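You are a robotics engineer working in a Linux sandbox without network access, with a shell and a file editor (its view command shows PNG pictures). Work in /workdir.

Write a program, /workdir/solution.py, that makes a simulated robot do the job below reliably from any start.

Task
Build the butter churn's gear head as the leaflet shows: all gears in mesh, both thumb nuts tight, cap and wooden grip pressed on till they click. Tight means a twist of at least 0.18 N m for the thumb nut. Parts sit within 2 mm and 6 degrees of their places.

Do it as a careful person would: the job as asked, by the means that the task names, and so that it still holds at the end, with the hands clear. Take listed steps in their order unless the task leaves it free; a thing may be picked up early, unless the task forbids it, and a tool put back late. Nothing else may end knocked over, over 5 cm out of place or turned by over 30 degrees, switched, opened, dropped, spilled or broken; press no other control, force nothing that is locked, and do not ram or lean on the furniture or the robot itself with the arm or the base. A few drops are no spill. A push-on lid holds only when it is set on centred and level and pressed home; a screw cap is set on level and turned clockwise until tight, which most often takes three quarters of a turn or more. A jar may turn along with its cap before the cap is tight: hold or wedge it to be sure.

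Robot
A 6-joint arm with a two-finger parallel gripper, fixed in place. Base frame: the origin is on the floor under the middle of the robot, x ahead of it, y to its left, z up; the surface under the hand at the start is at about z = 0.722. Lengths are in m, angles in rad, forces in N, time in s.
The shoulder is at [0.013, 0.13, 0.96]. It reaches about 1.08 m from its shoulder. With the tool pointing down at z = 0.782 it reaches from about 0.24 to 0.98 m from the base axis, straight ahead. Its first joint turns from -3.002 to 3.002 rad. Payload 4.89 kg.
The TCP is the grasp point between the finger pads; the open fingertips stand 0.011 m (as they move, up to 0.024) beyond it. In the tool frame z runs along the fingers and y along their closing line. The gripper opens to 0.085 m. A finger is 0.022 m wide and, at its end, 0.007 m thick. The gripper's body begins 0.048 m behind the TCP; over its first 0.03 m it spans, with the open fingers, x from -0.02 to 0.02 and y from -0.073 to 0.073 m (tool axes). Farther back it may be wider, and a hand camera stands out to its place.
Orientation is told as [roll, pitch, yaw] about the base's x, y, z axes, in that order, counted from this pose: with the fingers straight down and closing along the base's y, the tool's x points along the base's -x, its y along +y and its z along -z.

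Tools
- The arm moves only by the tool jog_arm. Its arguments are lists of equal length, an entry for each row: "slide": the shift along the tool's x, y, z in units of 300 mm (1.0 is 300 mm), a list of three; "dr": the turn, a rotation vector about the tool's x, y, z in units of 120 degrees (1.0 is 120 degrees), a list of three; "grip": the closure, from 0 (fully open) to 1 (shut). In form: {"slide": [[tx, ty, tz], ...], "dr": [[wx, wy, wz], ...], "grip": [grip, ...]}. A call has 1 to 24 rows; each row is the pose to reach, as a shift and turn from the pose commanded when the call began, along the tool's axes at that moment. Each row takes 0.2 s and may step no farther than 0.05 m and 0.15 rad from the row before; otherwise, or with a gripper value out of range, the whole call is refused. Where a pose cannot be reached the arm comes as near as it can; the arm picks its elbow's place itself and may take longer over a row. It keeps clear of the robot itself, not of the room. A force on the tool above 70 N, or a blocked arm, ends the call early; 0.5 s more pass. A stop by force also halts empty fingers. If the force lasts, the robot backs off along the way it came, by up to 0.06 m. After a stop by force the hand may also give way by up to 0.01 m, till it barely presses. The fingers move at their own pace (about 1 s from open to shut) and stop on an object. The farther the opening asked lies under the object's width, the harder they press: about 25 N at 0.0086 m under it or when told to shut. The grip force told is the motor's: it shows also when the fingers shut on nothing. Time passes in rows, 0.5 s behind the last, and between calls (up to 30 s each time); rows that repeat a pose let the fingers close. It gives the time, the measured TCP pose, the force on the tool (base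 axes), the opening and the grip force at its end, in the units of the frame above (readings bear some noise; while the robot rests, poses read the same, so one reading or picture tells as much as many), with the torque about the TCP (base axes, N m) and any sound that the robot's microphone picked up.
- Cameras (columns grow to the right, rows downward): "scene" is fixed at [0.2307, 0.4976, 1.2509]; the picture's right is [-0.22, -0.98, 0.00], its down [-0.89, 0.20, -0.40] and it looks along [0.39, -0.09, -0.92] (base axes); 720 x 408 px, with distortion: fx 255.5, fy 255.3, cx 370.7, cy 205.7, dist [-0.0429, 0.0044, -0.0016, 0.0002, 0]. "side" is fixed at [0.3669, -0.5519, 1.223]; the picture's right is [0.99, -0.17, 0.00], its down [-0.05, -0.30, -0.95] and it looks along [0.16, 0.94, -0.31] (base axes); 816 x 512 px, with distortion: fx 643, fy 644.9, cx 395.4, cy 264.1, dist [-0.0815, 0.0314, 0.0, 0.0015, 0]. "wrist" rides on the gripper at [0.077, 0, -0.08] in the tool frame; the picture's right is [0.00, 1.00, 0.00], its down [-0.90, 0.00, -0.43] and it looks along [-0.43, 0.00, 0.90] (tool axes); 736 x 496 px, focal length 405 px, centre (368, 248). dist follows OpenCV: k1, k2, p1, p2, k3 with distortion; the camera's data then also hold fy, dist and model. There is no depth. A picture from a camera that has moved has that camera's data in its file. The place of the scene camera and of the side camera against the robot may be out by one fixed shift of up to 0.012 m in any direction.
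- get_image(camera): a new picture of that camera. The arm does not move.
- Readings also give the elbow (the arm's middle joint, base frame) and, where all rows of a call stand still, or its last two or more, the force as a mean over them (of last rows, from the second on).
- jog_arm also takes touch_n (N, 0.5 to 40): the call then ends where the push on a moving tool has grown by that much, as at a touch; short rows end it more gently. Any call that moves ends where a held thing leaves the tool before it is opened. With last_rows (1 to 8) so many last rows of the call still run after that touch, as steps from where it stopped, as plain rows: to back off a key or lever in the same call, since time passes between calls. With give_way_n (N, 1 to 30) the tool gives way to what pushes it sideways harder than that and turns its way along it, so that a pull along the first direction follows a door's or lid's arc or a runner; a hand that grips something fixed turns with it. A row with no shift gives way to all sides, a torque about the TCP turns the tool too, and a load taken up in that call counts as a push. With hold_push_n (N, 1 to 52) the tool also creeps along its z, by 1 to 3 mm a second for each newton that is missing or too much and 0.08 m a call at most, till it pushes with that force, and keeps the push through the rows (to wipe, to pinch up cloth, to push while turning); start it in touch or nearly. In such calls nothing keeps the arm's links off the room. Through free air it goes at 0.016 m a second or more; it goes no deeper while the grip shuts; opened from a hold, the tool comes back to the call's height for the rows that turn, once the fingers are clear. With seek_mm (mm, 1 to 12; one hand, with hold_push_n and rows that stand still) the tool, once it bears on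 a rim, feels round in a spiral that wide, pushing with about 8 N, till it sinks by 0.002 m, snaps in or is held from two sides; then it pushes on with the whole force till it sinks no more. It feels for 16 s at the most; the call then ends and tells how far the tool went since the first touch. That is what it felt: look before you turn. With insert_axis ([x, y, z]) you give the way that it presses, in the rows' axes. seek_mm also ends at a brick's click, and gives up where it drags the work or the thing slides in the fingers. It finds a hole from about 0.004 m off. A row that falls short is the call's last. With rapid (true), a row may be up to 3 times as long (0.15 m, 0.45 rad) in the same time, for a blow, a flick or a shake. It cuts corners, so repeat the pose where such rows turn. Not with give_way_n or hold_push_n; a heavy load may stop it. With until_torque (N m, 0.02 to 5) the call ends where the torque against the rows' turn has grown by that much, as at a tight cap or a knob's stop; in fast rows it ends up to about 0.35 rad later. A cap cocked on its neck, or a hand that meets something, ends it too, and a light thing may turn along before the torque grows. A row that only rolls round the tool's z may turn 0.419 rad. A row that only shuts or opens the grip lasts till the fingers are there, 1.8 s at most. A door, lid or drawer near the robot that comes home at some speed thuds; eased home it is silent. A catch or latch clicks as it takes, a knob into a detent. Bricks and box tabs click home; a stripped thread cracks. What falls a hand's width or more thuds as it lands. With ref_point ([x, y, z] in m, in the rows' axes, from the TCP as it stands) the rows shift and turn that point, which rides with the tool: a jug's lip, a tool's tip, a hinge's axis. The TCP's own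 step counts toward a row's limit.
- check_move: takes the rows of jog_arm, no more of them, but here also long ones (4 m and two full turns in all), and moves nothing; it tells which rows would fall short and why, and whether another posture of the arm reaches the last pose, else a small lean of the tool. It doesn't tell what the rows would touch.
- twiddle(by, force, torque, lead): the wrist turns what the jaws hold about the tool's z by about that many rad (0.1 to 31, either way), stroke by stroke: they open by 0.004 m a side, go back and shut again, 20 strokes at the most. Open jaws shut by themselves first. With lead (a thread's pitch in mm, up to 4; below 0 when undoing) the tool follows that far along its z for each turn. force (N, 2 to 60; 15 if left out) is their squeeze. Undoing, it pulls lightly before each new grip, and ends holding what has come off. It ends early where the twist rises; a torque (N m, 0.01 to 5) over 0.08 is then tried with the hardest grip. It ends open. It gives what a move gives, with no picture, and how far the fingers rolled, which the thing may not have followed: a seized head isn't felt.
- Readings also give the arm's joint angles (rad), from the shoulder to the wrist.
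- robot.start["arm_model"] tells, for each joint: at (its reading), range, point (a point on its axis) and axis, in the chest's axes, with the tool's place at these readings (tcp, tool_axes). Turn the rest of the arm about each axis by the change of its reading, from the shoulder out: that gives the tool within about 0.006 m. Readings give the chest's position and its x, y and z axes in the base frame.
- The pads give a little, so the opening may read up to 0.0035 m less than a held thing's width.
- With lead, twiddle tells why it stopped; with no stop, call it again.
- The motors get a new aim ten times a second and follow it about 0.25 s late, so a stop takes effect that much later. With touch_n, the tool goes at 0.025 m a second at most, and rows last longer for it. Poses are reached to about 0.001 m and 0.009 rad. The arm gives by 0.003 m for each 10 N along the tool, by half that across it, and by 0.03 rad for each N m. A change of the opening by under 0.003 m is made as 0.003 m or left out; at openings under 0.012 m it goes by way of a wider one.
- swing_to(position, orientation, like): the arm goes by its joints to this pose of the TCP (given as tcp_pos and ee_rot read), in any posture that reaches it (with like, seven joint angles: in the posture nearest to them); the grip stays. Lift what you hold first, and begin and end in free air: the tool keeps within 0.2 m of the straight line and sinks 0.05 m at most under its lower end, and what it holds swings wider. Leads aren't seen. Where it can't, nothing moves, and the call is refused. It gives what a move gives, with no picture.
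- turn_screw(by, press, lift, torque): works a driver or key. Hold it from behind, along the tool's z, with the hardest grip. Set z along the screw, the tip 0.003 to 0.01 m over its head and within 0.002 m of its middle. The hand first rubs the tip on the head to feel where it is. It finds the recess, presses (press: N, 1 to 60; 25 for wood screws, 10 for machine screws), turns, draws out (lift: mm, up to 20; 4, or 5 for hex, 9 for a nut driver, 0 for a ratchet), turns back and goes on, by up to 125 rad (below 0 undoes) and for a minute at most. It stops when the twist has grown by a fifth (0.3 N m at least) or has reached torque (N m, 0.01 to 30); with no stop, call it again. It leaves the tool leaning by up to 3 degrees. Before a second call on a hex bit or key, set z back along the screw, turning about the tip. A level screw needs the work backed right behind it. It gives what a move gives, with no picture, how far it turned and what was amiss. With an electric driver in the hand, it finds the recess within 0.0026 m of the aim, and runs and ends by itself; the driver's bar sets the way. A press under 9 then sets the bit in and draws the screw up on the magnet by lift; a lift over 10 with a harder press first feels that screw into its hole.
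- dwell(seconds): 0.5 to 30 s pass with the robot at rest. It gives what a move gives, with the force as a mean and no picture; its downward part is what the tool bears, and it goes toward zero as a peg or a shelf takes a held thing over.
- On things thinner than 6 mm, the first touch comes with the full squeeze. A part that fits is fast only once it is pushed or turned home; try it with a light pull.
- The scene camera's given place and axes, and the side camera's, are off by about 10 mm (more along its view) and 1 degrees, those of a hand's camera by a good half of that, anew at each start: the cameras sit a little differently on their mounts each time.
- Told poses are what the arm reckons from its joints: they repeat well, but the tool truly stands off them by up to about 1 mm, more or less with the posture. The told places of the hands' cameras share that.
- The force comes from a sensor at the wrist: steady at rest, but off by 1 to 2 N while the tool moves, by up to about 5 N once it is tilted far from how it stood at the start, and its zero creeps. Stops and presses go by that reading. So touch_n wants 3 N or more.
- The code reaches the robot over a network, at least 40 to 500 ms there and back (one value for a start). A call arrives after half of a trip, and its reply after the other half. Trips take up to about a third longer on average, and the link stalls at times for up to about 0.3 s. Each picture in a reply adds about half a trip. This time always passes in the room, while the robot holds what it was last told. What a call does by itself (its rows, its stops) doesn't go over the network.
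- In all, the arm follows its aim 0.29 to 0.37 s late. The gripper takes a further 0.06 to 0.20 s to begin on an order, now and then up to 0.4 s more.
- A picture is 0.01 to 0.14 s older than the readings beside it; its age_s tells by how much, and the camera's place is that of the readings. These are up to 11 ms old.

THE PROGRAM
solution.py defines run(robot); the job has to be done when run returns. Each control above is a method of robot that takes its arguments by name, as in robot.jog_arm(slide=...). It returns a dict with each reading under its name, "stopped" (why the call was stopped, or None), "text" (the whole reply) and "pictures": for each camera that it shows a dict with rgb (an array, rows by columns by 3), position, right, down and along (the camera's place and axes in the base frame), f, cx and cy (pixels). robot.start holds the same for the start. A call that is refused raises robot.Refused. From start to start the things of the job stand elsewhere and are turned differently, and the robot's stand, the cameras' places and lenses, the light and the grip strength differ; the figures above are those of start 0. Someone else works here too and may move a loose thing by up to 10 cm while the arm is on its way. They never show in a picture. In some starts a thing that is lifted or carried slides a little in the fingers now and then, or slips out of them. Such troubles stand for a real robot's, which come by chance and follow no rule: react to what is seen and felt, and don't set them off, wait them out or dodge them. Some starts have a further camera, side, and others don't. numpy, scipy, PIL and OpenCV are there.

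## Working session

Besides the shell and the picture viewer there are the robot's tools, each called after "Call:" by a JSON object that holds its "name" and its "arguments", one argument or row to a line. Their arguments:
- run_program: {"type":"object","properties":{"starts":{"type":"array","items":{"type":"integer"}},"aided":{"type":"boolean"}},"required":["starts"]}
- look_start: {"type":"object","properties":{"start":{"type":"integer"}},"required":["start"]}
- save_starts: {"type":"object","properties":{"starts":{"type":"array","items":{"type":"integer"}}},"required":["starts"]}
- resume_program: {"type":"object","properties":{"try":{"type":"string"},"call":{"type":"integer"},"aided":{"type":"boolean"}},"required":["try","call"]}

Start 0 reads:
time: 0.0
tcp_pos: [0.4529, 0.2851, 1.0174]
ee_rot: [0.0, -0.002, 0.002]
ft_force: [0.0, 0.0, 0.0]
moment: [0.0, 0.0, 0.0]
gripper_width: 0.0853
grasp_force: 0.1
joint angles: [0.349, -0.012, 0.0, 1.909, 1.899, 1.573, 0.347]
elbow: [0.0532, 0.0051, 1.3849]
chest position: [0.0001, -0.0, 0.96]
chest axes: [[1.0, 0.0, 0.0], [0.0, 1.0, 0.0], [0.0, 0.0, 1.0]]
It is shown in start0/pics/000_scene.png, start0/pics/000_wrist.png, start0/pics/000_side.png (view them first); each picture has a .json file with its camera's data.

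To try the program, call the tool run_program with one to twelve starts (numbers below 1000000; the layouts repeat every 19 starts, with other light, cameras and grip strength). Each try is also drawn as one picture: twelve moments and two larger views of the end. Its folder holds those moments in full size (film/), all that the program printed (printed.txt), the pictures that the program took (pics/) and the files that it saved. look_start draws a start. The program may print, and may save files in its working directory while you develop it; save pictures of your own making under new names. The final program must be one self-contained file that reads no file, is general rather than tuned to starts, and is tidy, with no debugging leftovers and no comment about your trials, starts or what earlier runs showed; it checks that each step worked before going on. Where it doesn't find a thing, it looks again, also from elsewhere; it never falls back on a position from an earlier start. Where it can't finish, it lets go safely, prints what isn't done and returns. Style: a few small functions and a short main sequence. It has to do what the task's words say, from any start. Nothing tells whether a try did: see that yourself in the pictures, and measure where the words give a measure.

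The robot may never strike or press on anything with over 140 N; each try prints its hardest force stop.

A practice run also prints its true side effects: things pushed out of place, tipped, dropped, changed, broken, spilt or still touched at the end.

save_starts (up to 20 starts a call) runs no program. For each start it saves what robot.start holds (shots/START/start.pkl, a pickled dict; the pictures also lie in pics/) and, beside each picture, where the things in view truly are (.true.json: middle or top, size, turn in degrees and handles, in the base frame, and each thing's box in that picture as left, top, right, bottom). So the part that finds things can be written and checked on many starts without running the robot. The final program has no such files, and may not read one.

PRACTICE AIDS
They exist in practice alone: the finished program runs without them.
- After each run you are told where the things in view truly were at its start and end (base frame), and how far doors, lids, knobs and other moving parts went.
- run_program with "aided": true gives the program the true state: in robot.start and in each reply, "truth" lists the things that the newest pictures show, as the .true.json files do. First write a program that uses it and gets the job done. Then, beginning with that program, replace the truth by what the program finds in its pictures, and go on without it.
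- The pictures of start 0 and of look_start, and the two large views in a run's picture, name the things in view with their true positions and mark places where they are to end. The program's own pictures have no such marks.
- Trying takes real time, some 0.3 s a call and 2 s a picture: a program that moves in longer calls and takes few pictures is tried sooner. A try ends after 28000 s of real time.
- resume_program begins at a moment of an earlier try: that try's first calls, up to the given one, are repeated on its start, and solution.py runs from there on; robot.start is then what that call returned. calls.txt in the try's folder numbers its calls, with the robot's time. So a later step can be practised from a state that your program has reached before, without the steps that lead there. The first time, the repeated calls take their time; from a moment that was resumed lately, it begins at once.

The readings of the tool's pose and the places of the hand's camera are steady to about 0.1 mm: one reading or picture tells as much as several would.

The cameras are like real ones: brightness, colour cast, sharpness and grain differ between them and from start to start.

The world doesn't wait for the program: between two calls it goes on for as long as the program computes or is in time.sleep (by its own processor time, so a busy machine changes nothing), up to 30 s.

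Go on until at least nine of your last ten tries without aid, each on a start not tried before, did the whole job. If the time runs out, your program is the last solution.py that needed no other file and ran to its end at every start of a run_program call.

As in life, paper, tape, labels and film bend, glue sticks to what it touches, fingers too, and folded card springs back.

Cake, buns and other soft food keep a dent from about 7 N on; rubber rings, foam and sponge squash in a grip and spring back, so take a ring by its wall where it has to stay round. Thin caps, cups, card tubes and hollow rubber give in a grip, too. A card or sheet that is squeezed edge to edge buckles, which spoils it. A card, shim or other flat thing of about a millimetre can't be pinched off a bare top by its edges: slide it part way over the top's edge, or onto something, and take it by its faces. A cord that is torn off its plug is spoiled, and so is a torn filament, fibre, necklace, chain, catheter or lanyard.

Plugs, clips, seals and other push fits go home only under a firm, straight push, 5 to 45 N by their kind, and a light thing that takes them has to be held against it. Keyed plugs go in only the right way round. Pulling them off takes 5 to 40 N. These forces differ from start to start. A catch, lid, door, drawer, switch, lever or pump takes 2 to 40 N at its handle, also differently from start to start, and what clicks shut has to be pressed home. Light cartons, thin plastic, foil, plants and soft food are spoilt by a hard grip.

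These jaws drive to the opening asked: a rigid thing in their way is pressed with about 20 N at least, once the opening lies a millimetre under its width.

```bash
cd /workdir; ls -laR . | head -50; cat start0/pics/*.json; nproc; free -g; python3 -V
```

```text
.:
total 16
drwxr-xr-x  4 agent agent 4096 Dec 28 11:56 .
drwxr-xr-x 22 root  root  4096 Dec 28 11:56 ..
drwxr-xr-x  2 agent agent 4096 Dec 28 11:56 pics
drwxr-xr-x  3 agent agent 4096 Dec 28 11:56 start0

./pics:
total 8
drwxr-xr-x 2 agent agent 4096 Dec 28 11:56 .
drwxr-xr-x 4 agent agent 4096 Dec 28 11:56 ..

./start0:
total 12
drwxr-xr-x 3 agent agent 4096 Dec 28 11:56 .
drwxr-xr-x 4 agent agent 4096 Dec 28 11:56 ..
drwxr-xr-x 2 agent agent 4096 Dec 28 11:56 pics

./start0/pics:
total 1664
drwxr-xr-x 2 agent agent   4096 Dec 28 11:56 .
drwxr-xr-x 3 agent agent   4096 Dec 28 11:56 ..
-rw-r--r-- 1 agent agent    277 Jan  1  1970 000_scene.json
-rw-r--r-- 1 agent agent 484249 Jan  1  1970 000_scene.png
-rw-r--r-- 1 agent agent    272 Jan  1  1970 000_side.json
-rw-r--r-- 1 agent agent 709314 Jan  1  1970 000_side.png
-rw-r--r-- 1 agent agent    197 Jan  1  1970 000_wrist.json
-rw-r--r-- 1 agent agent 482415 Jan  1  1970 000_wrist.png
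{"position": [0.2307, 0.4976, 1.2509], "right": [-0.2212, -0.9752, 0.0], "down": [-0.8927, 0.2025, -0.4025], "along": [0.3925, -0.089, -0.9154], "f": 255.5, "cx": 370.7, "cy": 205.7, "fy": 255.3, "dist": [-0.0429, 0.0044, -0.0016, 0.0002, 0], "model": "radial", "age_s": 0.125}{"position": [0.3669, -0.5519, 1.223], "right": [0.9851, -0.1722, 0.0], "down": [-0.0527, -0.3016, -0.952], "along": [0.1639, 0.9378, -0.3061], "f": 643.0, "cx": 395.4, "cy": 264.1, "fy": 644.9, "dist": [-0.0815, 0.0314, 0.0, 0.0015, 0], "model": "radial", "age_s": 0.078}{"position": [0.3772, 0.2842, 1.0974], "right": [-0.0003, 1.0, -0.0014], "down": [0.9013, 0.0009, 0.4333], "along": [0.4333, -0.0011, -0.9013], "f": 404.6, "cx": 368.0, "cy": 248.0, "age_s": 0.016}2
               total        used        free      shared  buff/cache   available
Mem:               3           0           3           0           0           3
Swap:              0           0           0
Python 3.13.15
```

View /workdir/start0/pics/000_scene.png

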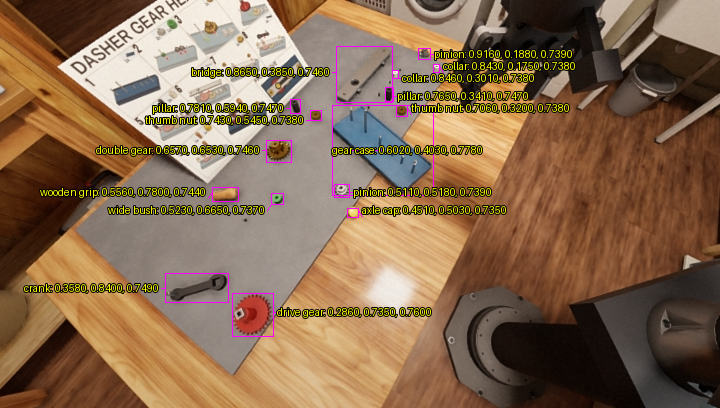

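View /workdir/start0/pics/000_wrist.png

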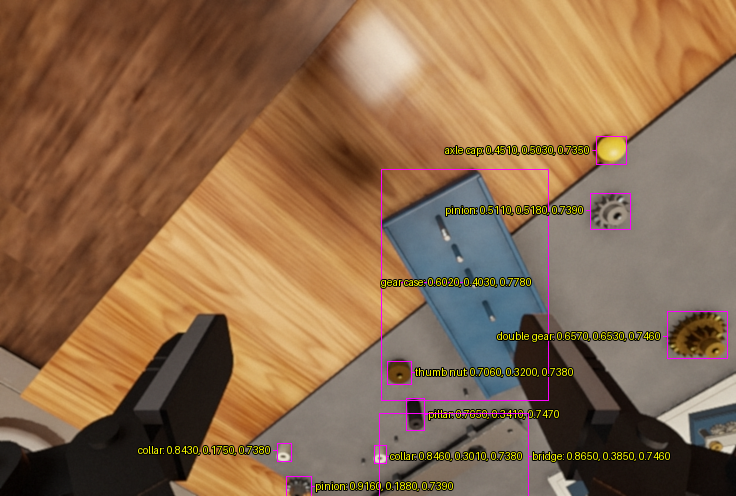

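View /workdir/start0/pics/000_side.png

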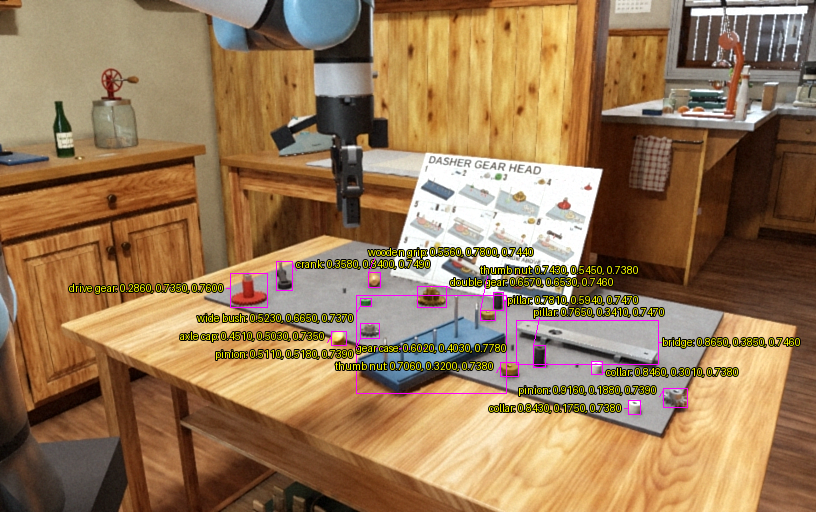

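Call:
{"name": "save_starts", "arguments": {
  "starts": [0,1,2,3,4,5,6,7,8,9,10,11,12,13,14,15,16,17,18]
}}

```text
shots/0: start.pkl, pics/000_scene.true.json, pics/000_wrist.true.json, pics/000_side.true.json
shots/1: start.pkl, pics/000_scene.true.json, pics/000_wrist.true.json, pics/000_side.true.json
shots/2: start.pkl, pics/000_scene.true.json, pics/000_wrist.true.json, pics/000_side.true.json
shots/3: start.pkl, pics/000_scene.true.json, pics/000_wrist.true.json, pics/000_side.true.json
shots/4: start.pkl, pics/000_scene.true.json, pics/000_wrist.true.json, pics/000_side.true.json
shots/5: start.pkl, pics/000_scene.true.json, pics/000_wrist.true.json, pics/000_side.true.json
shots/6: start.pkl, pics/000_scene.true.json, pics/000_wrist.true.json, pics/000_side.true.json
shots/7: start.pkl, pics/000_scene.true.json, pics/000_wrist.true.json, pics/000_side.true.json
shots/8: start.pkl, pics/000_scene.true.json, pics/000_wrist.true.json, pics/000_side.true.json
shots/9: start.pkl, pics/000_scene.true.json, pics/000_wrist.true.json, pics/000_side.true.json
shots/10: start.pkl, pics/000_scene.true.json, pics/000_wrist.true.json, pics/000_side.true.json
shots/11: start.pkl, pics/000_scene.true.json, pics/000_wrist.true.json, pics/000_side.true.json
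shots/12: start.pkl, pics/000_scene.true.json, pics/000_wrist.true.json, pics/000_side.true.json
shots/13: start.pkl, pics/000_scene.true.json, pics/000_wrist.true.json, pics/000_side.true.json
shots/14: start.pkl, pics/000_scene.true.json, pics/000_wrist.true.json, pics/000_side.true.json
shots/15: start.pkl, pics/000_scene.true.json, pics/000_wrist.true.json, pics/000_side.true.json
shots/16: start.pkl, pics/000_scene.true.json, pics/000_wrist.true.json, pics/000_side.true.json
shots/17: start.pkl, pics/000_scene.true.json, pics/000_wrist.true.json, pics/000_side.true.json
shots/18: start.pkl, pics/000_scene.true.json, pics/000_wrist.true.json, pics/000_side.true.json
```

Call:
{"name": "look_start", "arguments": {
  "start": 1
}}

```text
time: 0.0
tcp_pos: [0.4799, 0.2845, 1.0004]
ee_rot: [0.0, 0.0, 0.0]
ft_force: [0.0, 0.0, 0.0]
moment: [0.0, 0.0, 0.0]
gripper_width: 0.0851
grasp_force: 0.1
joint angles: [0.328, 0.056, 0.0, 1.885, 1.941, 1.571, 0.328]
elbow: [0.0799, 0.014, 1.384]
chest position: [0.0, -0.0001, 0.96]
chest axes: [[1.0, 0.0, 0.0], [0.0, 1.0, 0.0], [0.0, 0.0, 1.0]]
pictures: runs/002_start1/pics/000_scene.png, runs/002_start1/pics/000_wrist.png, runs/002_start1/pics/000_side.png
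```

```bash
cd /workdir; cat shots/0/pics/000_scene.true.json; echo; python3 -c "
import pickle
s=pickle.load(open('shots/0/start.pkl','rb'))
for k,v in s.items():
    if k=='pictures':
        for c,p in v.items(): print(c,{a:(b.shape if hasattr(b,'shape') else b) for a,b in p.items()})
    else: print(k,v)
"; pip list 2>/dev/null
```

```text
{"time_s": 0.0, "things": [{"name": "gear case", "centre": [0.602, 0.403, 0.778], "size": [0.25, 0.104, 0.1], "yaw": -149.0, "tilt": 1, "foot_top_z": [0.725, 0.832], "box": [332, 105, 433, 195]}, {"name": "wide bush", "centre": [0.523, 0.665, 0.737], "size": [0.022, 0.021, 0.011], "yaw": -14.0, "tilt": 0, "foot_top_z": [0.731, 0.742], "box": [271, 193, 283, 204]}, {"name": "pinion", "centre": [0.916, 0.188, 0.739], "size": [0.034, 0.034, 0.017], "yaw": 101.0, "tilt": 0, "foot_top_z": [0.731, 0.748], "box": [418, 48, 430, 59]}, {"name": "collar", "centre": [0.843, 0.175, 0.738], "size": [0.016, 0.015, 0.014], "yaw": 72.0, "tilt": 0, "foot_top_z": [0.731, 0.745], "box": [433, 64, 439, 72]}, {"name": "pinion", "centre": [0.511, 0.518, 0.739], "size": [0.034, 0.034, 0.017], "yaw": 61.0, "tilt": 0, "foot_top_z": [0.731, 0.748], "box": [334, 184, 349, 197]}, {"name": "collar", "centre": [0.846, 0.301, 0.738], "size": [0.016, 0.015, 0.014], "yaw": -123.0, "tilt": 0, "foot_top_z": [0.731, 0.745], "box": [392, 70, 398, 78]}, {"name": "double gear", "centre": [0.657, 0.653, 0.746], "size": [0.059, 0.059, 0.031], "yaw": -110.0, "tilt": 0, "foot_top_z": [0.731, 0.762], "box": [266, 140, 291, 162]}, {"name": "drive gear", "centre": [0.286, 0.735, 0.76], "size": [0.074, 0.074, 0.057], "yaw": 111.0, "tilt": 0, "foot_top_z": [0.731, 0.788], "box": [232, 293, 273, 336]}, {"name": "pillar", "centre": [0.765, 0.341, 0.747], "size": [0.018, 0.017, 0.032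], "yaw": 164.0, "tilt": 0, "foot_top_z": [0.731, 0.763], "box": [385, 87, 393, 101]}, {"name": "pillar", "centre": [0.781, 0.594, 0.747], "size": [0.018, 0.017, 0.032], "yaw": -135.0, "tilt": 0, "foot_top_z": [0.731, 0.763], "box": [290, 99, 300, 113]}, {"name": "bridge", "centre": [0.865, 0.385, 0.746], "size": [0.238, 0.038, 0.006], "yaw": -45.0, "tilt": 0, "foot_top_z": [0.743, 0.749], "box": [336, 46, 392, 102]}, {"name": "crank", "centre": [0.358, 0.84, 0.749], "size": [0.11, 0.032, 0.036], "yaw": 95.0, "tilt": 0, "foot_top_z": [0.731, 0.767], "box": [165, 273, 228, 302]}, {"name": "thumb nut", "centre": [0.706, 0.32, 0.738], "size": [0.027, 0.026, 0.014], "yaw": 148.0, "tilt": 0, "foot_top_z": [0.731, 0.745], "box": [396, 105, 407, 116]}, {"name": "thumb nut", "centre": [0.743, 0.545, 0.738], "size": [0.027, 0.026, 0.014], "yaw": -119.0, "tilt": 0, "foot_top_z": [0.731, 0.745], "box": [310, 110, 321, 120]}, {"name": "axle cap", "centre": [0.451, 0.503, 0.735], "size": [0.022, 0.022, 0.017], "yaw": -63.0, "tilt": 34, "foot_top_z": [0.72, 0.75], "box": [347, 208, 358, 217]}, {"name": "wooden grip", "centre": [0.556, 0.78, 0.744], "size": [0.027, 0.027, 0.052], "yaw": 85.0, "tilt": 86, "foot_top_z": [0.728, 0.759], "box": [212, 187, 238, 201]}]}
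stopped None
text time: 0.0
tcp_pos: [0.4529, 0.2851, 1.0174]
ee_rot: [0.0, -0.002, 0.002]
ft_force: [0.0, 0.0, 0.0]
moment: [0.0, 0.0, 0.0]
gripper_width: 0.0853
grasp_force: 0.1
joint angles: [0.349, -0.012, 0.0, 1.909, 1.899, 1.573, 0.347]
elbow: [0.0532, 0.0051, 1.3849]
chest position: [0.0001, -0.0, 0.96]
chest axes: [[1.0, 0.0, 0.0], [0.0, 1.0, 0.0], [0.0, 0.0, 1.0]]
time 0.0
tcp_pos [0.4529, 0.2851, 1.0174]
ee_rot [0.0, -0.002, 0.002]
ft_force [0.0, 0.0, 0.0]
moment [0.0, 0.0, 0.0]
gripper_width 0.0853
grasp_force 0.1
joint angles [0.349, -0.012, 0.0, 1.909, 1.899, 1.573, 0.347]
elbow [0.0532, 0.0051, 1.3849]
chest position [0.0001, -0.0, 0.96]
chest axes [[1.0, 0.0, 0.0], [0.0, 1.0, 0.0], [0.0, 0.0, 1.0]]
scene {'position': (3,), 'right': (3,), 'down': (3,), 'along': (3,), 'f': 255.5, 'cx': 370.7, 'cy': 205.7, 'fy': 255.3, 'dist': (5,), 'model': 'radial', 'age_s': 0.125, 'rgb': (408, 720, 3)}
wrist {'position': (3,), 'right': (3,), 'down': (3,), 'along': (3,), 'f': 404.6, 'cx': 368.0, 'cy': 248.0, 'age_s': 0.016, 'rgb': (496, 736, 3)}
side {'position': (3,), 'right': (3,), 'down': (3,), 'along': (3,), 'f': 643.0, 'cx': 395.4, 'cy': 264.1, 'fy': 644.9, 'dist': (5,), 'model': 'radial', 'age_s': 0.078, 'rgb': (512, 816, 3)}
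arm_model {'at': [0.34854, -0.01204, 0.0, 1.90904, 1.89927, 1.57202, 0.34662], 'range': [[-2.96706, 2.96706], [-1.65806, 1.95477], [0.0, 0.0], [0.03491, 2.86234], [-1.15192, 4.76475], [-2.96706, 2.96706], [-3.05433, 3.05433]], 'point': [[0.06, 0.0, 0.0], [0.0129, 0.1297, 0.0], [0.0129, 0.1297, 0.0], [0.0528, 0.0048, 0.425], [0.4018, 0.1316, 0.2993], [0.3584, 0.251, 0.2993], [0.4527, 0.2851, 0.1996]], 'axis': [[0.0, 0.0, 1.0], [-0.3415, 0.9399, 0.0], [0.0, 0.0, 0.0], [-0.3415, 0.9399, 0.0], [0.3415, -0.9399, 0.0], [-0.9399, -0.3415, -0.0022], [0.0025, -0.0005, -1.0]], 'slides': [False, False, False, False, False, False, False], 'tcp': [0.453, 0.285, 0.0575], 'tool_axes': [[-1.0, -0.0019, -0.0025], [-0.0019, 1.0, -0.0005], [0.0025, -0.0005, -1.0]]}
```

View /workdir/runs/002_start1/pics/000_scene.png

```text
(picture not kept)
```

View /workdir/runs/002_start1/pics/000_side.png

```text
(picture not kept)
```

```bash
cd /workdir; cat > tools_list.py <<'E'
import pickle,json,glob
import numpy as np
for i in range(19):
    s=pickle.load(open(f'shots/{i}/start.pkl','rb'))
    th={}
    for f in glob.glob(f'shots/{i}/pics/*.true.json'):
        for t in json.load(open(f))['things']:
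            th[(t['name'],tuple(t['centre']))]=t
    print('==',i,s['tcp_pos'],s['ee_rot'],list(s['pictures']),len(th), s['pictures']['wrist']['f'],s['pictures']['wrist']['rgb'].shape, s['chest position'])
    for k in sorted(th):
        t=th[k]
        print('   %-12s'%t['name'],t['centre'],t['size'],t['yaw'],t['tilt'],t['foot_top_z'],'r=%.2f'%np.hypot(*t['centre'][:2]), {a:b for a,b in t.items() if a not in('name','centre','size','yaw','tilt','foot_top_z','box')} or '')
E
python3 tools_list.py | head -170
```

```text
== 0 [0.4529, 0.2851, 1.0174] [0.0, -0.002, 0.002] ['scene', 'wrist', 'side'] 16 404.6 (496, 736, 3) [0.0001, -0.0, 0.96]
   axle cap     [0.451, 0.503, 0.735] [0.022, 0.022, 0.017] -63.0 34 [0.72, 0.75] r=0.68 
   bridge       [0.865, 0.385, 0.746] [0.238, 0.038, 0.006] -45.0 0 [0.743, 0.749] r=0.95 
   collar       [0.843, 0.175, 0.738] [0.016, 0.015, 0.014] 72.0 0 [0.731, 0.745] r=0.86 
   collar       [0.846, 0.301, 0.738] [0.016, 0.015, 0.014] -123.0 0 [0.731, 0.745] r=0.90 
   crank        [0.358, 0.84, 0.749] [0.11, 0.032, 0.036] 95.0 0 [0.731, 0.767] r=0.91 
   double gear  [0.657, 0.653, 0.746] [0.059, 0.059, 0.031] -110.0 0 [0.731, 0.762] r=0.93 
   drive gear   [0.286, 0.735, 0.76] [0.074, 0.074, 0.057] 111.0 0 [0.731, 0.788] r=0.79 
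   gear case    [0.602, 0.403, 0.778] [0.25, 0.104, 0.1] -149.0 1 [0.725, 0.832] r=0.72 
   pillar       [0.765, 0.341, 0.747] [0.018, 0.017, 0.032] 164.0 0 [0.731, 0.763] r=0.84 
   pillar       [0.781, 0.594, 0.747] [0.018, 0.017, 0.032] -135.0 0 [0.731, 0.763] r=0.98 
   pinion       [0.511, 0.518, 0.739] [0.034, 0.034, 0.017] 61.0 0 [0.731, 0.748] r=0.73 
   pinion       [0.916, 0.188, 0.739] [0.034, 0.034, 0.017] 101.0 0 [0.731, 0.748] r=0.94 
   thumb nut    [0.706, 0.32, 0.738] [0.027, 0.026, 0.014] 148.0 0 [0.731, 0.745] r=0.78 
   thumb nut    [0.743, 0.545, 0.738] [0.027, 0.026, 0.014] -119.0 0 [0.731, 0.745] r=0.92 
   wide bush    [0.523, 0.665, 0.737] [0.022, 0.021, 0.011] -14.0 0 [0.731, 0.742] r=0.85 
   wooden grip  [0.556, 0.78, 0.744] [0.027, 0.027, 0.052] 85.0 86 [0.728, 0.759] r=0.96 
== 1 [0.4799, 0.2845, 1.0004] [0.0, 0.0, 0.0] ['scene', 'wrist', 'side'] 16 404.6 (496, 736, 3) [0.0, -0.0001, 0.96]
   axle cap     [0.356, 0.701, 0.739] [0.022, 0.022, 0.017] 177.0 0 [0.731, 0.748] r=0.79 
   bridge       [0.901, 0.208, 0.746] [0.238, 0.038, 0.006] -45.0 0 [0.743, 0.749] r=0.92 
   collar       [0.631, 0.176, 0.729] [0.016, 0.015, 0.014] 171.0 0 [0.722, 0.736] r=0.66 
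   collar       [0.735, 0.093, 0.738] [0.016, 0.015, 0.014] -96.0 0 [0.731, 0.745] r=0.74 
   crank        [0.598, 0.556, 0.749] [0.11, 0.032, 0.036] -127.0 0 [0.731, 0.767] r=0.82 
   double gear  [0.356, 0.6, 0.746] [0.059, 0.059, 0.031] 46.0 0 [0.731, 0.762] r=0.70 
   drive gear   [0.511, 0.689, 0.76] [0.074, 0.074, 0.057] -36.0 0 [0.731, 0.788] r=0.86 
   gear case    [0.564, 0.353, 0.779] [0.25, 0.104, 0.1] -144.0 1 [0.727, 0.831] r=0.67 
   pillar       [0.651, 0.216, 0.747] [0.018, 0.017, 0.032] -123.0 0 [0.731, 0.763] r=0.69 
   pillar       [0.942, 0.3, 0.747] [0.018, 0.017, 0.032] -46.0 0 [0.731, 0.763] r=0.99 
   pinion       [0.788, 0.054, 0.739] [0.034, 0.034, 0.017] 14.0 0 [0.731, 0.748] r=0.79 
   pinion       [0.931, 0.048, 0.739] [0.034, 0.034, 0.017] 43.0 0 [0.731, 0.748] r=0.93 
   thumb nut    [0.59, 0.224, 0.732] [0.027, 0.026, 0.014] 61.0 45 [0.716, 0.749] r=0.63 
   thumb nut    [0.999, 0.098, 0.738] [0.027, 0.026, 0.014] -41.0 0 [0.731, 0.745] r=1.00 
   wide bush    [0.666, 0.263, 0.737] [0.022, 0.021, 0.011] 137.0 0 [0.731, 0.742] r=0.72 
   wooden grip  [0.49, 0.58, 0.744] [0.027, 0.027, 0.052] -31.0 86 [0.728, 0.759] r=0.76 
== 2 [0.4912, 0.3136, 1.0529] [0.0, 0.0, 0.002] ['scene', 'wrist', 'side'] 16 404.6 (496, 736, 3) [0.0001, -0.0001, 0.96]
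   axle cap     [0.708, 0.444, 0.739] [0.022, 0.022, 0.017] -81.0 0 [0.731, 0.748] r=0.84 
   bridge       [0.81, 0.235, 0.746] [0.238, 0.038, 0.006] -45.0 0 [0.743, 0.749] r=0.84 
   collar       [0.77, 0.16, 0.738] [0.016, 0.015, 0.014] -132.0 0 [0.731, 0.745] r=0.79 
   collar       [0.853, 0.091, 0.738] [0.016, 0.015, 0.014] -93.0 0 [0.731, 0.745] r=0.86 
   crank        [0.244, 0.586, 0.749] [0.11, 0.032, 0.036] 42.0 0 [0.731, 0.767] r=0.63 
   double gear  [0.34, 0.49, 0.746] [0.059, 0.059, 0.031] -63.0 0 [0.731, 0.762] r=0.60 
   drive gear   [0.37, 0.746, 0.76] [0.074, 0.074, 0.057] -133.0 0 [0.731, 0.788] r=0.83 
   gear case    [0.589, 0.422, 0.781] [0.25, 0.104, 0.1] 142.0 0 [0.731, 0.83] r=0.72 
   pillar       [0.59, 0.287, 0.747] [0.018, 0.017, 0.032] 168.0 0 [0.731, 0.763] r=0.66 
   pillar       [0.685, 0.198, 0.747] [0.018, 0.017, 0.032] -163.0 0 [0.731, 0.763] r=0.71 
   pinion       [0.567, 0.176, 0.735] [0.034, 0.034, 0.017] 156.0 19 [0.72, 0.751] r=0.59 
   pinion       [0.78, 0.02, 0.739] [0.034, 0.034, 0.017] 98.0 0 [0.731, 0.748] r=0.78 
   thumb nut    [0.827, 0.314, 0.738] [0.027, 0.026, 0.014] 129.0 0 [0.731, 0.745] r=0.88 
   thumb nut    [0.872, 0.284, 0.738] [0.027, 0.026, 0.014] 39.0 0 [0.731, 0.745] r=0.92 
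   wide bush    [0.377, 0.639, 0.737] [0.022, 0.021, 0.011] 165.0 0 [0.731, 0.742] r=0.74 
   wooden grip  [0.359, 0.386, 0.741] [0.027, 0.027, 0.052] -92.0 71 [0.718, 0.763] r=0.53 
== 3 [0.3067, 0.4892, 1.0011] [0.0, 0.0, 0.0] ['scene', 'wrist', 'side'] 16 404.6 (496, 736, 3) [0.0001, 0.0001, 0.96]
   axle cap     [0.409, 0.674, 0.739] [0.022, 0.022, 0.017] 180.0 0 [0.731, 0.748] r=0.79 
   bridge       [0.865, 0.243, 0.746] [0.238, 0.038, 0.006] -45.0 0 [0.743, 0.749] r=0.90 
   collar       [0.58, 0.227, 0.729] [0.016, 0.015, 0.014] 57.0 0 [0.722, 0.736] r=0.62 
   collar       [0.714, 0.095, 0.729] [0.016, 0.015, 0.014] 51.0 0 [0.722, 0.736] r=0.72 
   crank        [0.225, 0.632, 0.749] [0.11, 0.032, 0.036] -134.0 0 [0.731, 0.767] r=0.67 
   double gear  [0.292, 0.588, 0.746] [0.059, 0.059, 0.031] 34.0 0 [0.731, 0.762] r=0.66 
   drive gear   [0.445, 0.453, 0.76] [0.074, 0.074, 0.057] 32.0 0 [0.731, 0.788] r=0.64 
   gear case    [0.632, 0.42, 0.781] [0.25, 0.104, 0.1] -45.0 0 [0.731, 0.83] r=0.76 
   pillar       [0.802, 0.115, 0.747] [0.018, 0.017, 0.032] -92.0 0 [0.731, 0.763] r=0.81 
   pillar       [0.803, 0.218, 0.747] [0.018, 0.017, 0.032] -71.0 0 [0.731, 0.763] r=0.83 
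   pinion       [0.647, 0.165, 0.736] [0.034, 0.034, 0.017] 88.0 22 [0.719, 0.753] r=0.67 
   pinion       [0.772, 0.047, 0.738] [0.034, 0.034, 0.017] -149.0 30 [0.72, 0.755] r=0.77 
   thumb nut    [0.858, 0.333, 0.738] [0.027, 0.026, 0.014] 1.0 0 [0.731, 0.745] r=0.92 
   thumb nut    [0.902, 0.277, 0.738] [0.027, 0.026, 0.014] -126.0 0 [0.731, 0.745] r=0.94 
   wide bush    [0.536, 0.395, 0.737] [0.022, 0.021, 0.011] 53.0 0 [0.731, 0.742] r=0.67 
   wooden grip  [0.333, 0.482, 0.74] [0.027, 0.027, 0.052] -167.0 105 [0.715, 0.764] r=0.59 
== 4 [0.3481, 0.317, 0.9778] [0.0, 0.0, 0.0] ['scene', 'wrist', 'side'] 16 404.6 (496, 736, 3) [-0.0, -0.0001, 0.96]
   axle cap     [0.44, 0.575, 0.739] [0.022, 0.022, 0.017] 109.0 0 [0.731, 0.748] r=0.72 
   bridge       [0.892, 0.27, 0.746] [0.238, 0.038, 0.006] -46.0 0 [0.743, 0.749] r=0.93 
   collar       [0.947, 0.129, 0.738] [0.016, 0.015, 0.014] 84.0 0 [0.731, 0.745] r=0.96 
   collar       [0.964, 0.323, 0.738] [0.016, 0.015, 0.014] 47.0 0 [0.731, 0.745] r=1.02 
   crank        [0.467, 0.781, 0.749] [0.11, 0.032, 0.036] -166.0 0 [0.731, 0.767] r=0.91 
   double gear  [0.341, 0.57, 0.746] [0.059, 0.059, 0.031] -68.0 0 [0.731, 0.762] r=0.66 
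   drive gear   [0.307, 0.7, 0.76] [0.074, 0.074, 0.057] 180.0 0 [0.731, 0.788] r=0.76 
   gear case    [0.64, 0.48, 0.781] [0.25, 0.104, 0.1] -52.0 0 [0.731, 0.83] r=0.80 
   pillar       [0.748, 0.317, 0.747] [0.018, 0.017, 0.032] -61.0 0 [0.731, 0.763] r=0.81 
   pillar       [0.989, 0.241, 0.747] [0.018, 0.017, 0.032] -67.0 0 [0.731, 0.763] r=1.02 
   pinion       [0.711, 0.177, 0.739] [0.034, 0.034, 0.017] 132.0 0 [0.731, 0.748] r=0.73 
   pinion       [0.9, 0.35, 0.739] [0.034, 0.034, 0.017] 22.0 0 [0.731, 0.748] r=0.97 
   thumb nut    [0.564, 0.395, 0.738] [0.027, 0.026, 0.014] 148.0 0 [0.731, 0.745] r=0.69 
   thumb nut    [0.872, 0.126, 0.738] [0.027, 0.026, 0.014] 82.0 0 [0.731, 0.745] r=0.88 
   wide bush    [0.507, 0.662, 0.737] [0.022, 0.021, 0.011] -124.0 0 [0.731, 0.742] r=0.83 
   wooden grip  [0.614, 0.69, 0.744] [0.027, 0.027, 0.052] 6.0 86 [0.728, 0.759] r=0.92 
== 5 [0.3756, 0.4979, 0.9864] [0.0, 0.0, 0.002] ['scene', 'wrist', 'side'] 16 404.6 (496, 736, 3) [-0.0, -0.0001, 0.9599]
   axle cap     [0.352, 0.562, 0.739] [0.022, 0.022, 0.017] -60.0 0 [0.731, 0.748] r=0.66 
   bridge       [0.795, 0.243, 0.746] [0.238, 0.038, 0.006] -45.0 0 [0.743, 0.749] r=0.83 
   collar       [0.578, 0.152, 0.73] [0.016, 0.015, 0.014] -46.0 90 [0.722, 0.737] r=0.60 
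   collar       [0.786, 0.335, 0.738] [0.016, 0.015, 0.014] -67.0 0 [0.731, 0.745] r=0.85 
   crank        [0.282, 0.746, 0.749] [0.11, 0.032, 0.036] 136.0 0 [0.731, 0.767] r=0.80 
   double gear  [0.367, 0.466, 0.746] [0.059, 0.059, 0.031] 63.0 0 [0.731, 0.762] r=0.59 
   drive gear   [0.185, 0.652, 0.76] [0.074, 0.074, 0.057] 46.0 0 [0.731, 0.788] r=0.68 
   gear case    [0.564, 0.398, 0.781] [0.25, 0.104, 0.1] -134.0 0 [0.731, 0.83] r=0.69 
   pillar       [0.733, 0.023, 0.747] [0.018, 0.017, 0.032] -88.0 0 [0.731, 0.763] r=0.73 
   pillar       [0.885, 0.25, 0.747] [0.018, 0.017, 0.032] 133.0 0 [0.731, 0.763] r=0.92 
   pinion       [0.554, 0.259, 0.739] [0.034, 0.034, 0.017] -148.0 0 [0.731, 0.748] r=0.61 
   pinion       [0.858, 0.061, 0.739] [0.034, 0.034, 0.017] 40.0 0 [0.731, 0.748] r=0.86 
   thumb nut    [0.635, 0.105, 0.73] [0.027, 0.026, 0.014] 30.0 14 [0.72, 0.741] r=0.64 
   thumb nut    [0.643, 0.233, 0.738] [0.027, 0.026, 0.014] -17.0 0 [0.731, 0.745] r=0.68 
   wide bush    [0.585, 0.579, 0.737] [0.022, 0.021, 0.011] -96.0 0 [0.731, 0.742] r=0.82 
   wooden grip  [0.214, 0.566, 0.744] [0.027, 0.027, 0.052] -152.0 86 [0.724, 0.763] r=0.61 
== 6 [0.5667, 0.0619, 1.0081] [0.0, 0.002, 0.0] ['scene', 'wrist', 'side'] 16 404.6 (496, 736, 3) [0.0002, 0.0001, 0.9603]
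   axle cap     [0.572, 0.613, 0.739] [0.022, 0.022, 0.017] 125.0 0 [0.731, 0.748] r=0.84 
   bridge       [0.771, 0.275, 0.746] [0.238, 0.038, 0.006] -45.0 0 [0.743, 0.749] r=0.82 
   collar       [0.621, 0.118, 0.729] [0.016, 0.015, 0.014] -114.0 0 [0.722, 0.736] r=0.63 
   collar       [0.738, 0.068, 0.738] [0.016, 0.015, 0.014] 52.0 0 [0.731, 0.745] r=0.74 
   crank        [0.254, 0.761, 0.749] [0.11, 0.032, 0.036] -25.0 0 [0.731, 0.767] r=0.80 
   double gear  [0.439, 0.669, 0.746] [0.059, 0.059, 0.031] -51.0 0 [0.731, 0.762] r=0.80 
   drive gear   [0.205, 0.676, 0.76] [0.074, 0.074, 0.057] 33.0 0 [0.731, 0.788] r=0.71 
   gear case    [0.559, 0.432, 0.781] [0.25, 0.104, 0.1] -153.0 0 [0.731, 0.83] r=0.71 
   pillar       [0.37, 0.485, 0.747] [0.018, 0.017, 0.032] -149.0 0 [0.731, 0.763] r=0.61 
   pillar       [0.812, 0.312, 0.747] [0.018, 0.017, 0.032] 69.0 0 [0.731, 0.763] r=0.87 
   pinion       [0.696, 0.191, 0.739] [0.034, 0.034, 0.017] -21.0 0 [0.731, 0.748] r=0.72 
   pinion       [0.835, 0.108, 0.739] [0.034, 0.034, 0.017] -32.0 0 [0.731, 0.748] r=0.84 
   thumb nut    [0.572, 0.194, 0.738] [0.027, 0.026, 0.014] 122.0 0 [0.731, 0.745] r=0.60 
   thumb nut    [0.761, 0.413, 0.738] [0.027, 0.026, 0.014] -17.0 0 [0.731, 0.745] r=0.87 
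   wide bush    [0.479, 0.269, 0.732] [0.022, 0.021, 0.011] 143.0 26 [0.722, 0.742] r=0.55 
   wooden grip  [0.351, 0.73, 0.744] [0.027, 0.027, 0.052] -166.0 86 [0.728, 0.759] r=0.81 
== 7 [0.3591, 0.2901, 1.0325] [0.0, 0.0, 0.0] ['scene', 'wrist', 'side'] 16 404.6 (496, 736, 3) [-0.0001, -0.0001, 0.9601]
   axle cap     [0.721, 0.43, 0.739] [0.022, 0.022, 0.017] -69.0 0 [0.731, 0.748] r=0.84 
   bridge       [0.86, 0.262, 0.746] [0.238, 0.038, 0.006] -44.0 0 [0.743, 0.749] r=0.90 
   collar       [0.811, 0.21, 0.738] [0.016, 0.015, 0.014] 149.0 0 [0.731, 0.745] r=0.84 
   collar       [0.879, 0.16, 0.738] [0.016, 0.015, 0.014] -131.0 0 [0.731, 0.745] r=0.89 
   crank        [0.27, 0.717, 0.749] [0.11, 0.032, 0.036] -125.0 0 [0.731, 0.767] r=0.77 
   double gear  [0.366, 0.493, 0.746] [0.059, 0.059, 0.031] 21.0 0 [0.731, 0.762] r=0.61 
   drive gear   [0.432, 0.739, 0.76] [0.074, 0.074, 0.057] -112.0 0 [0.731, 0.788] r=0.86 
   gear case    [0.508, 0.414, 0.779] [0.25, 0.104, 0.1] -158.0 1 [0.726, 0.832] r=0.66 
   pillar       [0.622, 0.349, 0.747] [0.018, 0.017, 0.032] -35.0 0 [0.731, 0.763] r=0.71 
   pillar       [0.646, 0.559, 0.747] [0.018, 0.017, 0.032] 2.0 0 [0.731, 0.763] r=0.85 
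   pinion       [0.752, 0.489, 0.739] [0.034, 0.034, 0.017] -154.0 0 [0.731, 0.748] r=0.90 
   pinion       [0.95, 0.258, 0.739] [0.034, 0.034, 0.017] -14.0 0 [0.731, 0.748] r=0.98 
   thumb nut    [0.596, 0.291, 0.738] [0.027, 0.026, 0.014] 94.0 0 [0.731, 0.745] r=0.66 
   thumb nut    [0.854, 0.03, 0.738] [0.027, 0.026, 0.014] -8.0 0 [0.731, 0.745] r=0.85 
   wide bush    [0.476, 0.673, 0.737] [0.022, 0.021, 0.011] 56.0 0 [0.731, 0.742] r=0.82 
   wooden grip  [0.224, 0.588, 0.741] [0.027, 0.027, 0.052] -92.0 72 [0.719, 0.762] r=0.63 
== 8 [0.2824, 0.5252, 1.0208] [0.0, 0.0, 0.0] ['scene', 'wrist', 'side'] 16 404.6 (496, 736, 3) [0.0001, -0.0002, 0.9601]
   axle cap     [0.232, 0.576, 0.73] [0.022, 0.022, 0.017] 131.0 0 [0.722, 0.739] r=0.62 
   bridge       [0.83, 0.279, 0.746] [0.238, 0.038, 0.006] -45.0 0 [0.743, 0.749] r=0.88 
   collar       [0.642, 0.198, 0.738] [0.016, 0.015, 0.014] 24.0 0 [0.731, 0.745] r=0.67 
   collar       [0.651, 0.381, 0.738] [0.016, 0.015, 0.014] -156.0 0 [0.731, 0.745] r=0.75 
   crank        [0.238, 0.737, 0.749] [0.11, 0.032, 0.036] 36.0 0 [0.731, 0.767] r=0.77 
   double gear  [0.346, 0.607, 0.746] [0.059, 0.059, 0.031] -10.0 0 [0.731, 0.762] r=0.70 
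   drive gear   [0.444, 0.75, 0.76] [0.074, 0.074, 0.057] 62.0 0 [0.731, 0.788] r=0.87 
   gear case    [0.502, 0.467, 0.781] [0.25, 0.104, 0.1] -122.0 0 [0.731, 0.83] r=0.69 
   pillar       [0.674, 0.539, 0.747] [0.018, 0.017, 0.032] -44.0 0 [0.731, 0.763] r=0.86 
   pillar       [0.795, 0.427, 0.747] [0.018, 0.017, 0.032] -118.0 0 [0.731, 0.763] r=0.90 
   pinion       [0.753, 0.475, 0.739] [0.034, 0.034, 0.017] 63.0 0 [0.731, 0.748] r=0.89 
   pinion       [0.831, 0.097, 0.739] [0.034, 0.034, 0.017] -149.0 0 [0.731, 0.748] r=0.84 
   thumb nut    [0.579, 0.231, 0.73] [0.027, 0.026, 0.014] 127.0 14 [0.72, 0.741] r=0.62 
   thumb nut    [0.605, 0.269, 0.738] [0.027, 0.026, 0.014] -154.0 0 [0.731, 0.745] r=0.66 
   wide bush    [0.675, 0.356, 0.737] [0.022, 0.021, 0.011] -36.0 0 [0.731, 0.742] r=0.76 
   wooden grip  [0.655, 0.462, 0.744] [0.027, 0.027, 0.052] 158.0 86 [0.728, 0.759] r=0.80 
== 9 [0.5444, 0.1317, 1.0611] [0.0, 0.0, 0.0] ['scene', 'wrist', 'side'] 16 404.6 (496, 736, 3) [-0.0002, 0.0001, 0.9601]
   axle cap     [0.551, 0.382, 0.739] [0.022, 0.022, 0.017] -167.0 0 [0.731, 0.748] r=0.67 
   bridge       [0.838, 0.26, 0.746] [0.238, 0.038, 0.006] -45.0 0 [0.743, 0.749] r=0.88 
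   collar       [0.798, 0.439, 0.738] [0.016, 0.015, 0.014] -118.0 0 [0.731, 0.745] r=0.91 
   collar       [0.89, 0.288, 0.738] [0.016, 0.015, 0.014] 37.0 0 [0.731, 0.745] r=0.94 
   crank        [0.364, 0.758, 0.749] [0.11, 0.032, 0.036] -172.0 0 [0.731, 0.767] r=0.84 
   double gear  [0.45, 0.352, 0.744] [0.059, 0.059, 0.031] 3.0 14 [0.719, 0.769] r=0.57 
   drive gear   [0.239, 0.559, 0.757] [0.074, 0.074, 0.057] 163.0 11 [0.72, 0.795] r=0.61 
   gear case    [0.605, 0.439, 0.781] [0.25, 0.104, 0.1] -45.0 0 [0.731, 0.83] r=0.75 
   pillar       [0.641, 0.548, 0.747] [0.018, 0.017, 0.032] 141.0 0 [0.731, 0.763] r=0.84 
   pillar       [0.777, 0.129, 0.747] [0.018, 0.017, 0.032] 58.0 0 [0.731, 0.763] r=0.79 
   pinion       [0.715, 0.48, 0.739] [0.034, 0.034, 0.017] -102.0 0 [0.731, 0.748] r=0.86 
   pinion       [0.866, 0.339, 0.739] [0.034, 0.034, 0.017] -53.0 0 [0.731, 0.748] r=0.93 
   thumb nut    [0.595, 0.296, 0.738] [0.027, 0.026, 0.014] 43.0 0 [0.731, 0.745] r=0.66 
   thumb nut    [0.712, 0.132, 0.738] [0.027, 0.026, 0.014] 68.0 0 [0.731, 0.745] r=0.72 
   wide bush    [0.579, 0.658, 0.737] [0.022, 0.021, 0.011] -166.0 0 [0.731, 0.742] r=0.88 
   wooden grip  [0.415, 0.421, 0.744] [0.027, 0.027, 0.052] -131.0 86 [0.724, 0.763] r=0.59 Traceback (most recent call last):
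  File "/workdir/tools_list.py", line 12, in <module>
    print('   %-12s'%t['name'],t['centre'],t['size'],t['yaw'],t['tilt'],t['foot_top_z'],'r=%.2f'%np.hypot(*t['centre'][:2]), {a:b for a,b in t.items() if a not in('name','centre','size','yaw','tilt','foot_top_z','box')} or '')
    ~~~~~^^^^^^^^^^^^^^^^^^^^^^^^^^^^^^^^^^^^^^^^^^^^^^^^^^^^^^^^^^^^^^^^^^^^^^^^^^^^^^^^^^^^^^^^^^^^^^^^^^^^^^^^^^^^^^^^^^^^^^^^^^^^^^^^^^^^^^^^^^^^^^^^^^^^^^^^^^^^^^^^^^^^^^^^^^^^^^^^^^^^^^^^^^^^^^^^^^^^^^^^^^^^^^^^^^^^^^^^^
BrokenPipeError: [Errno 32] Broken pipe
```

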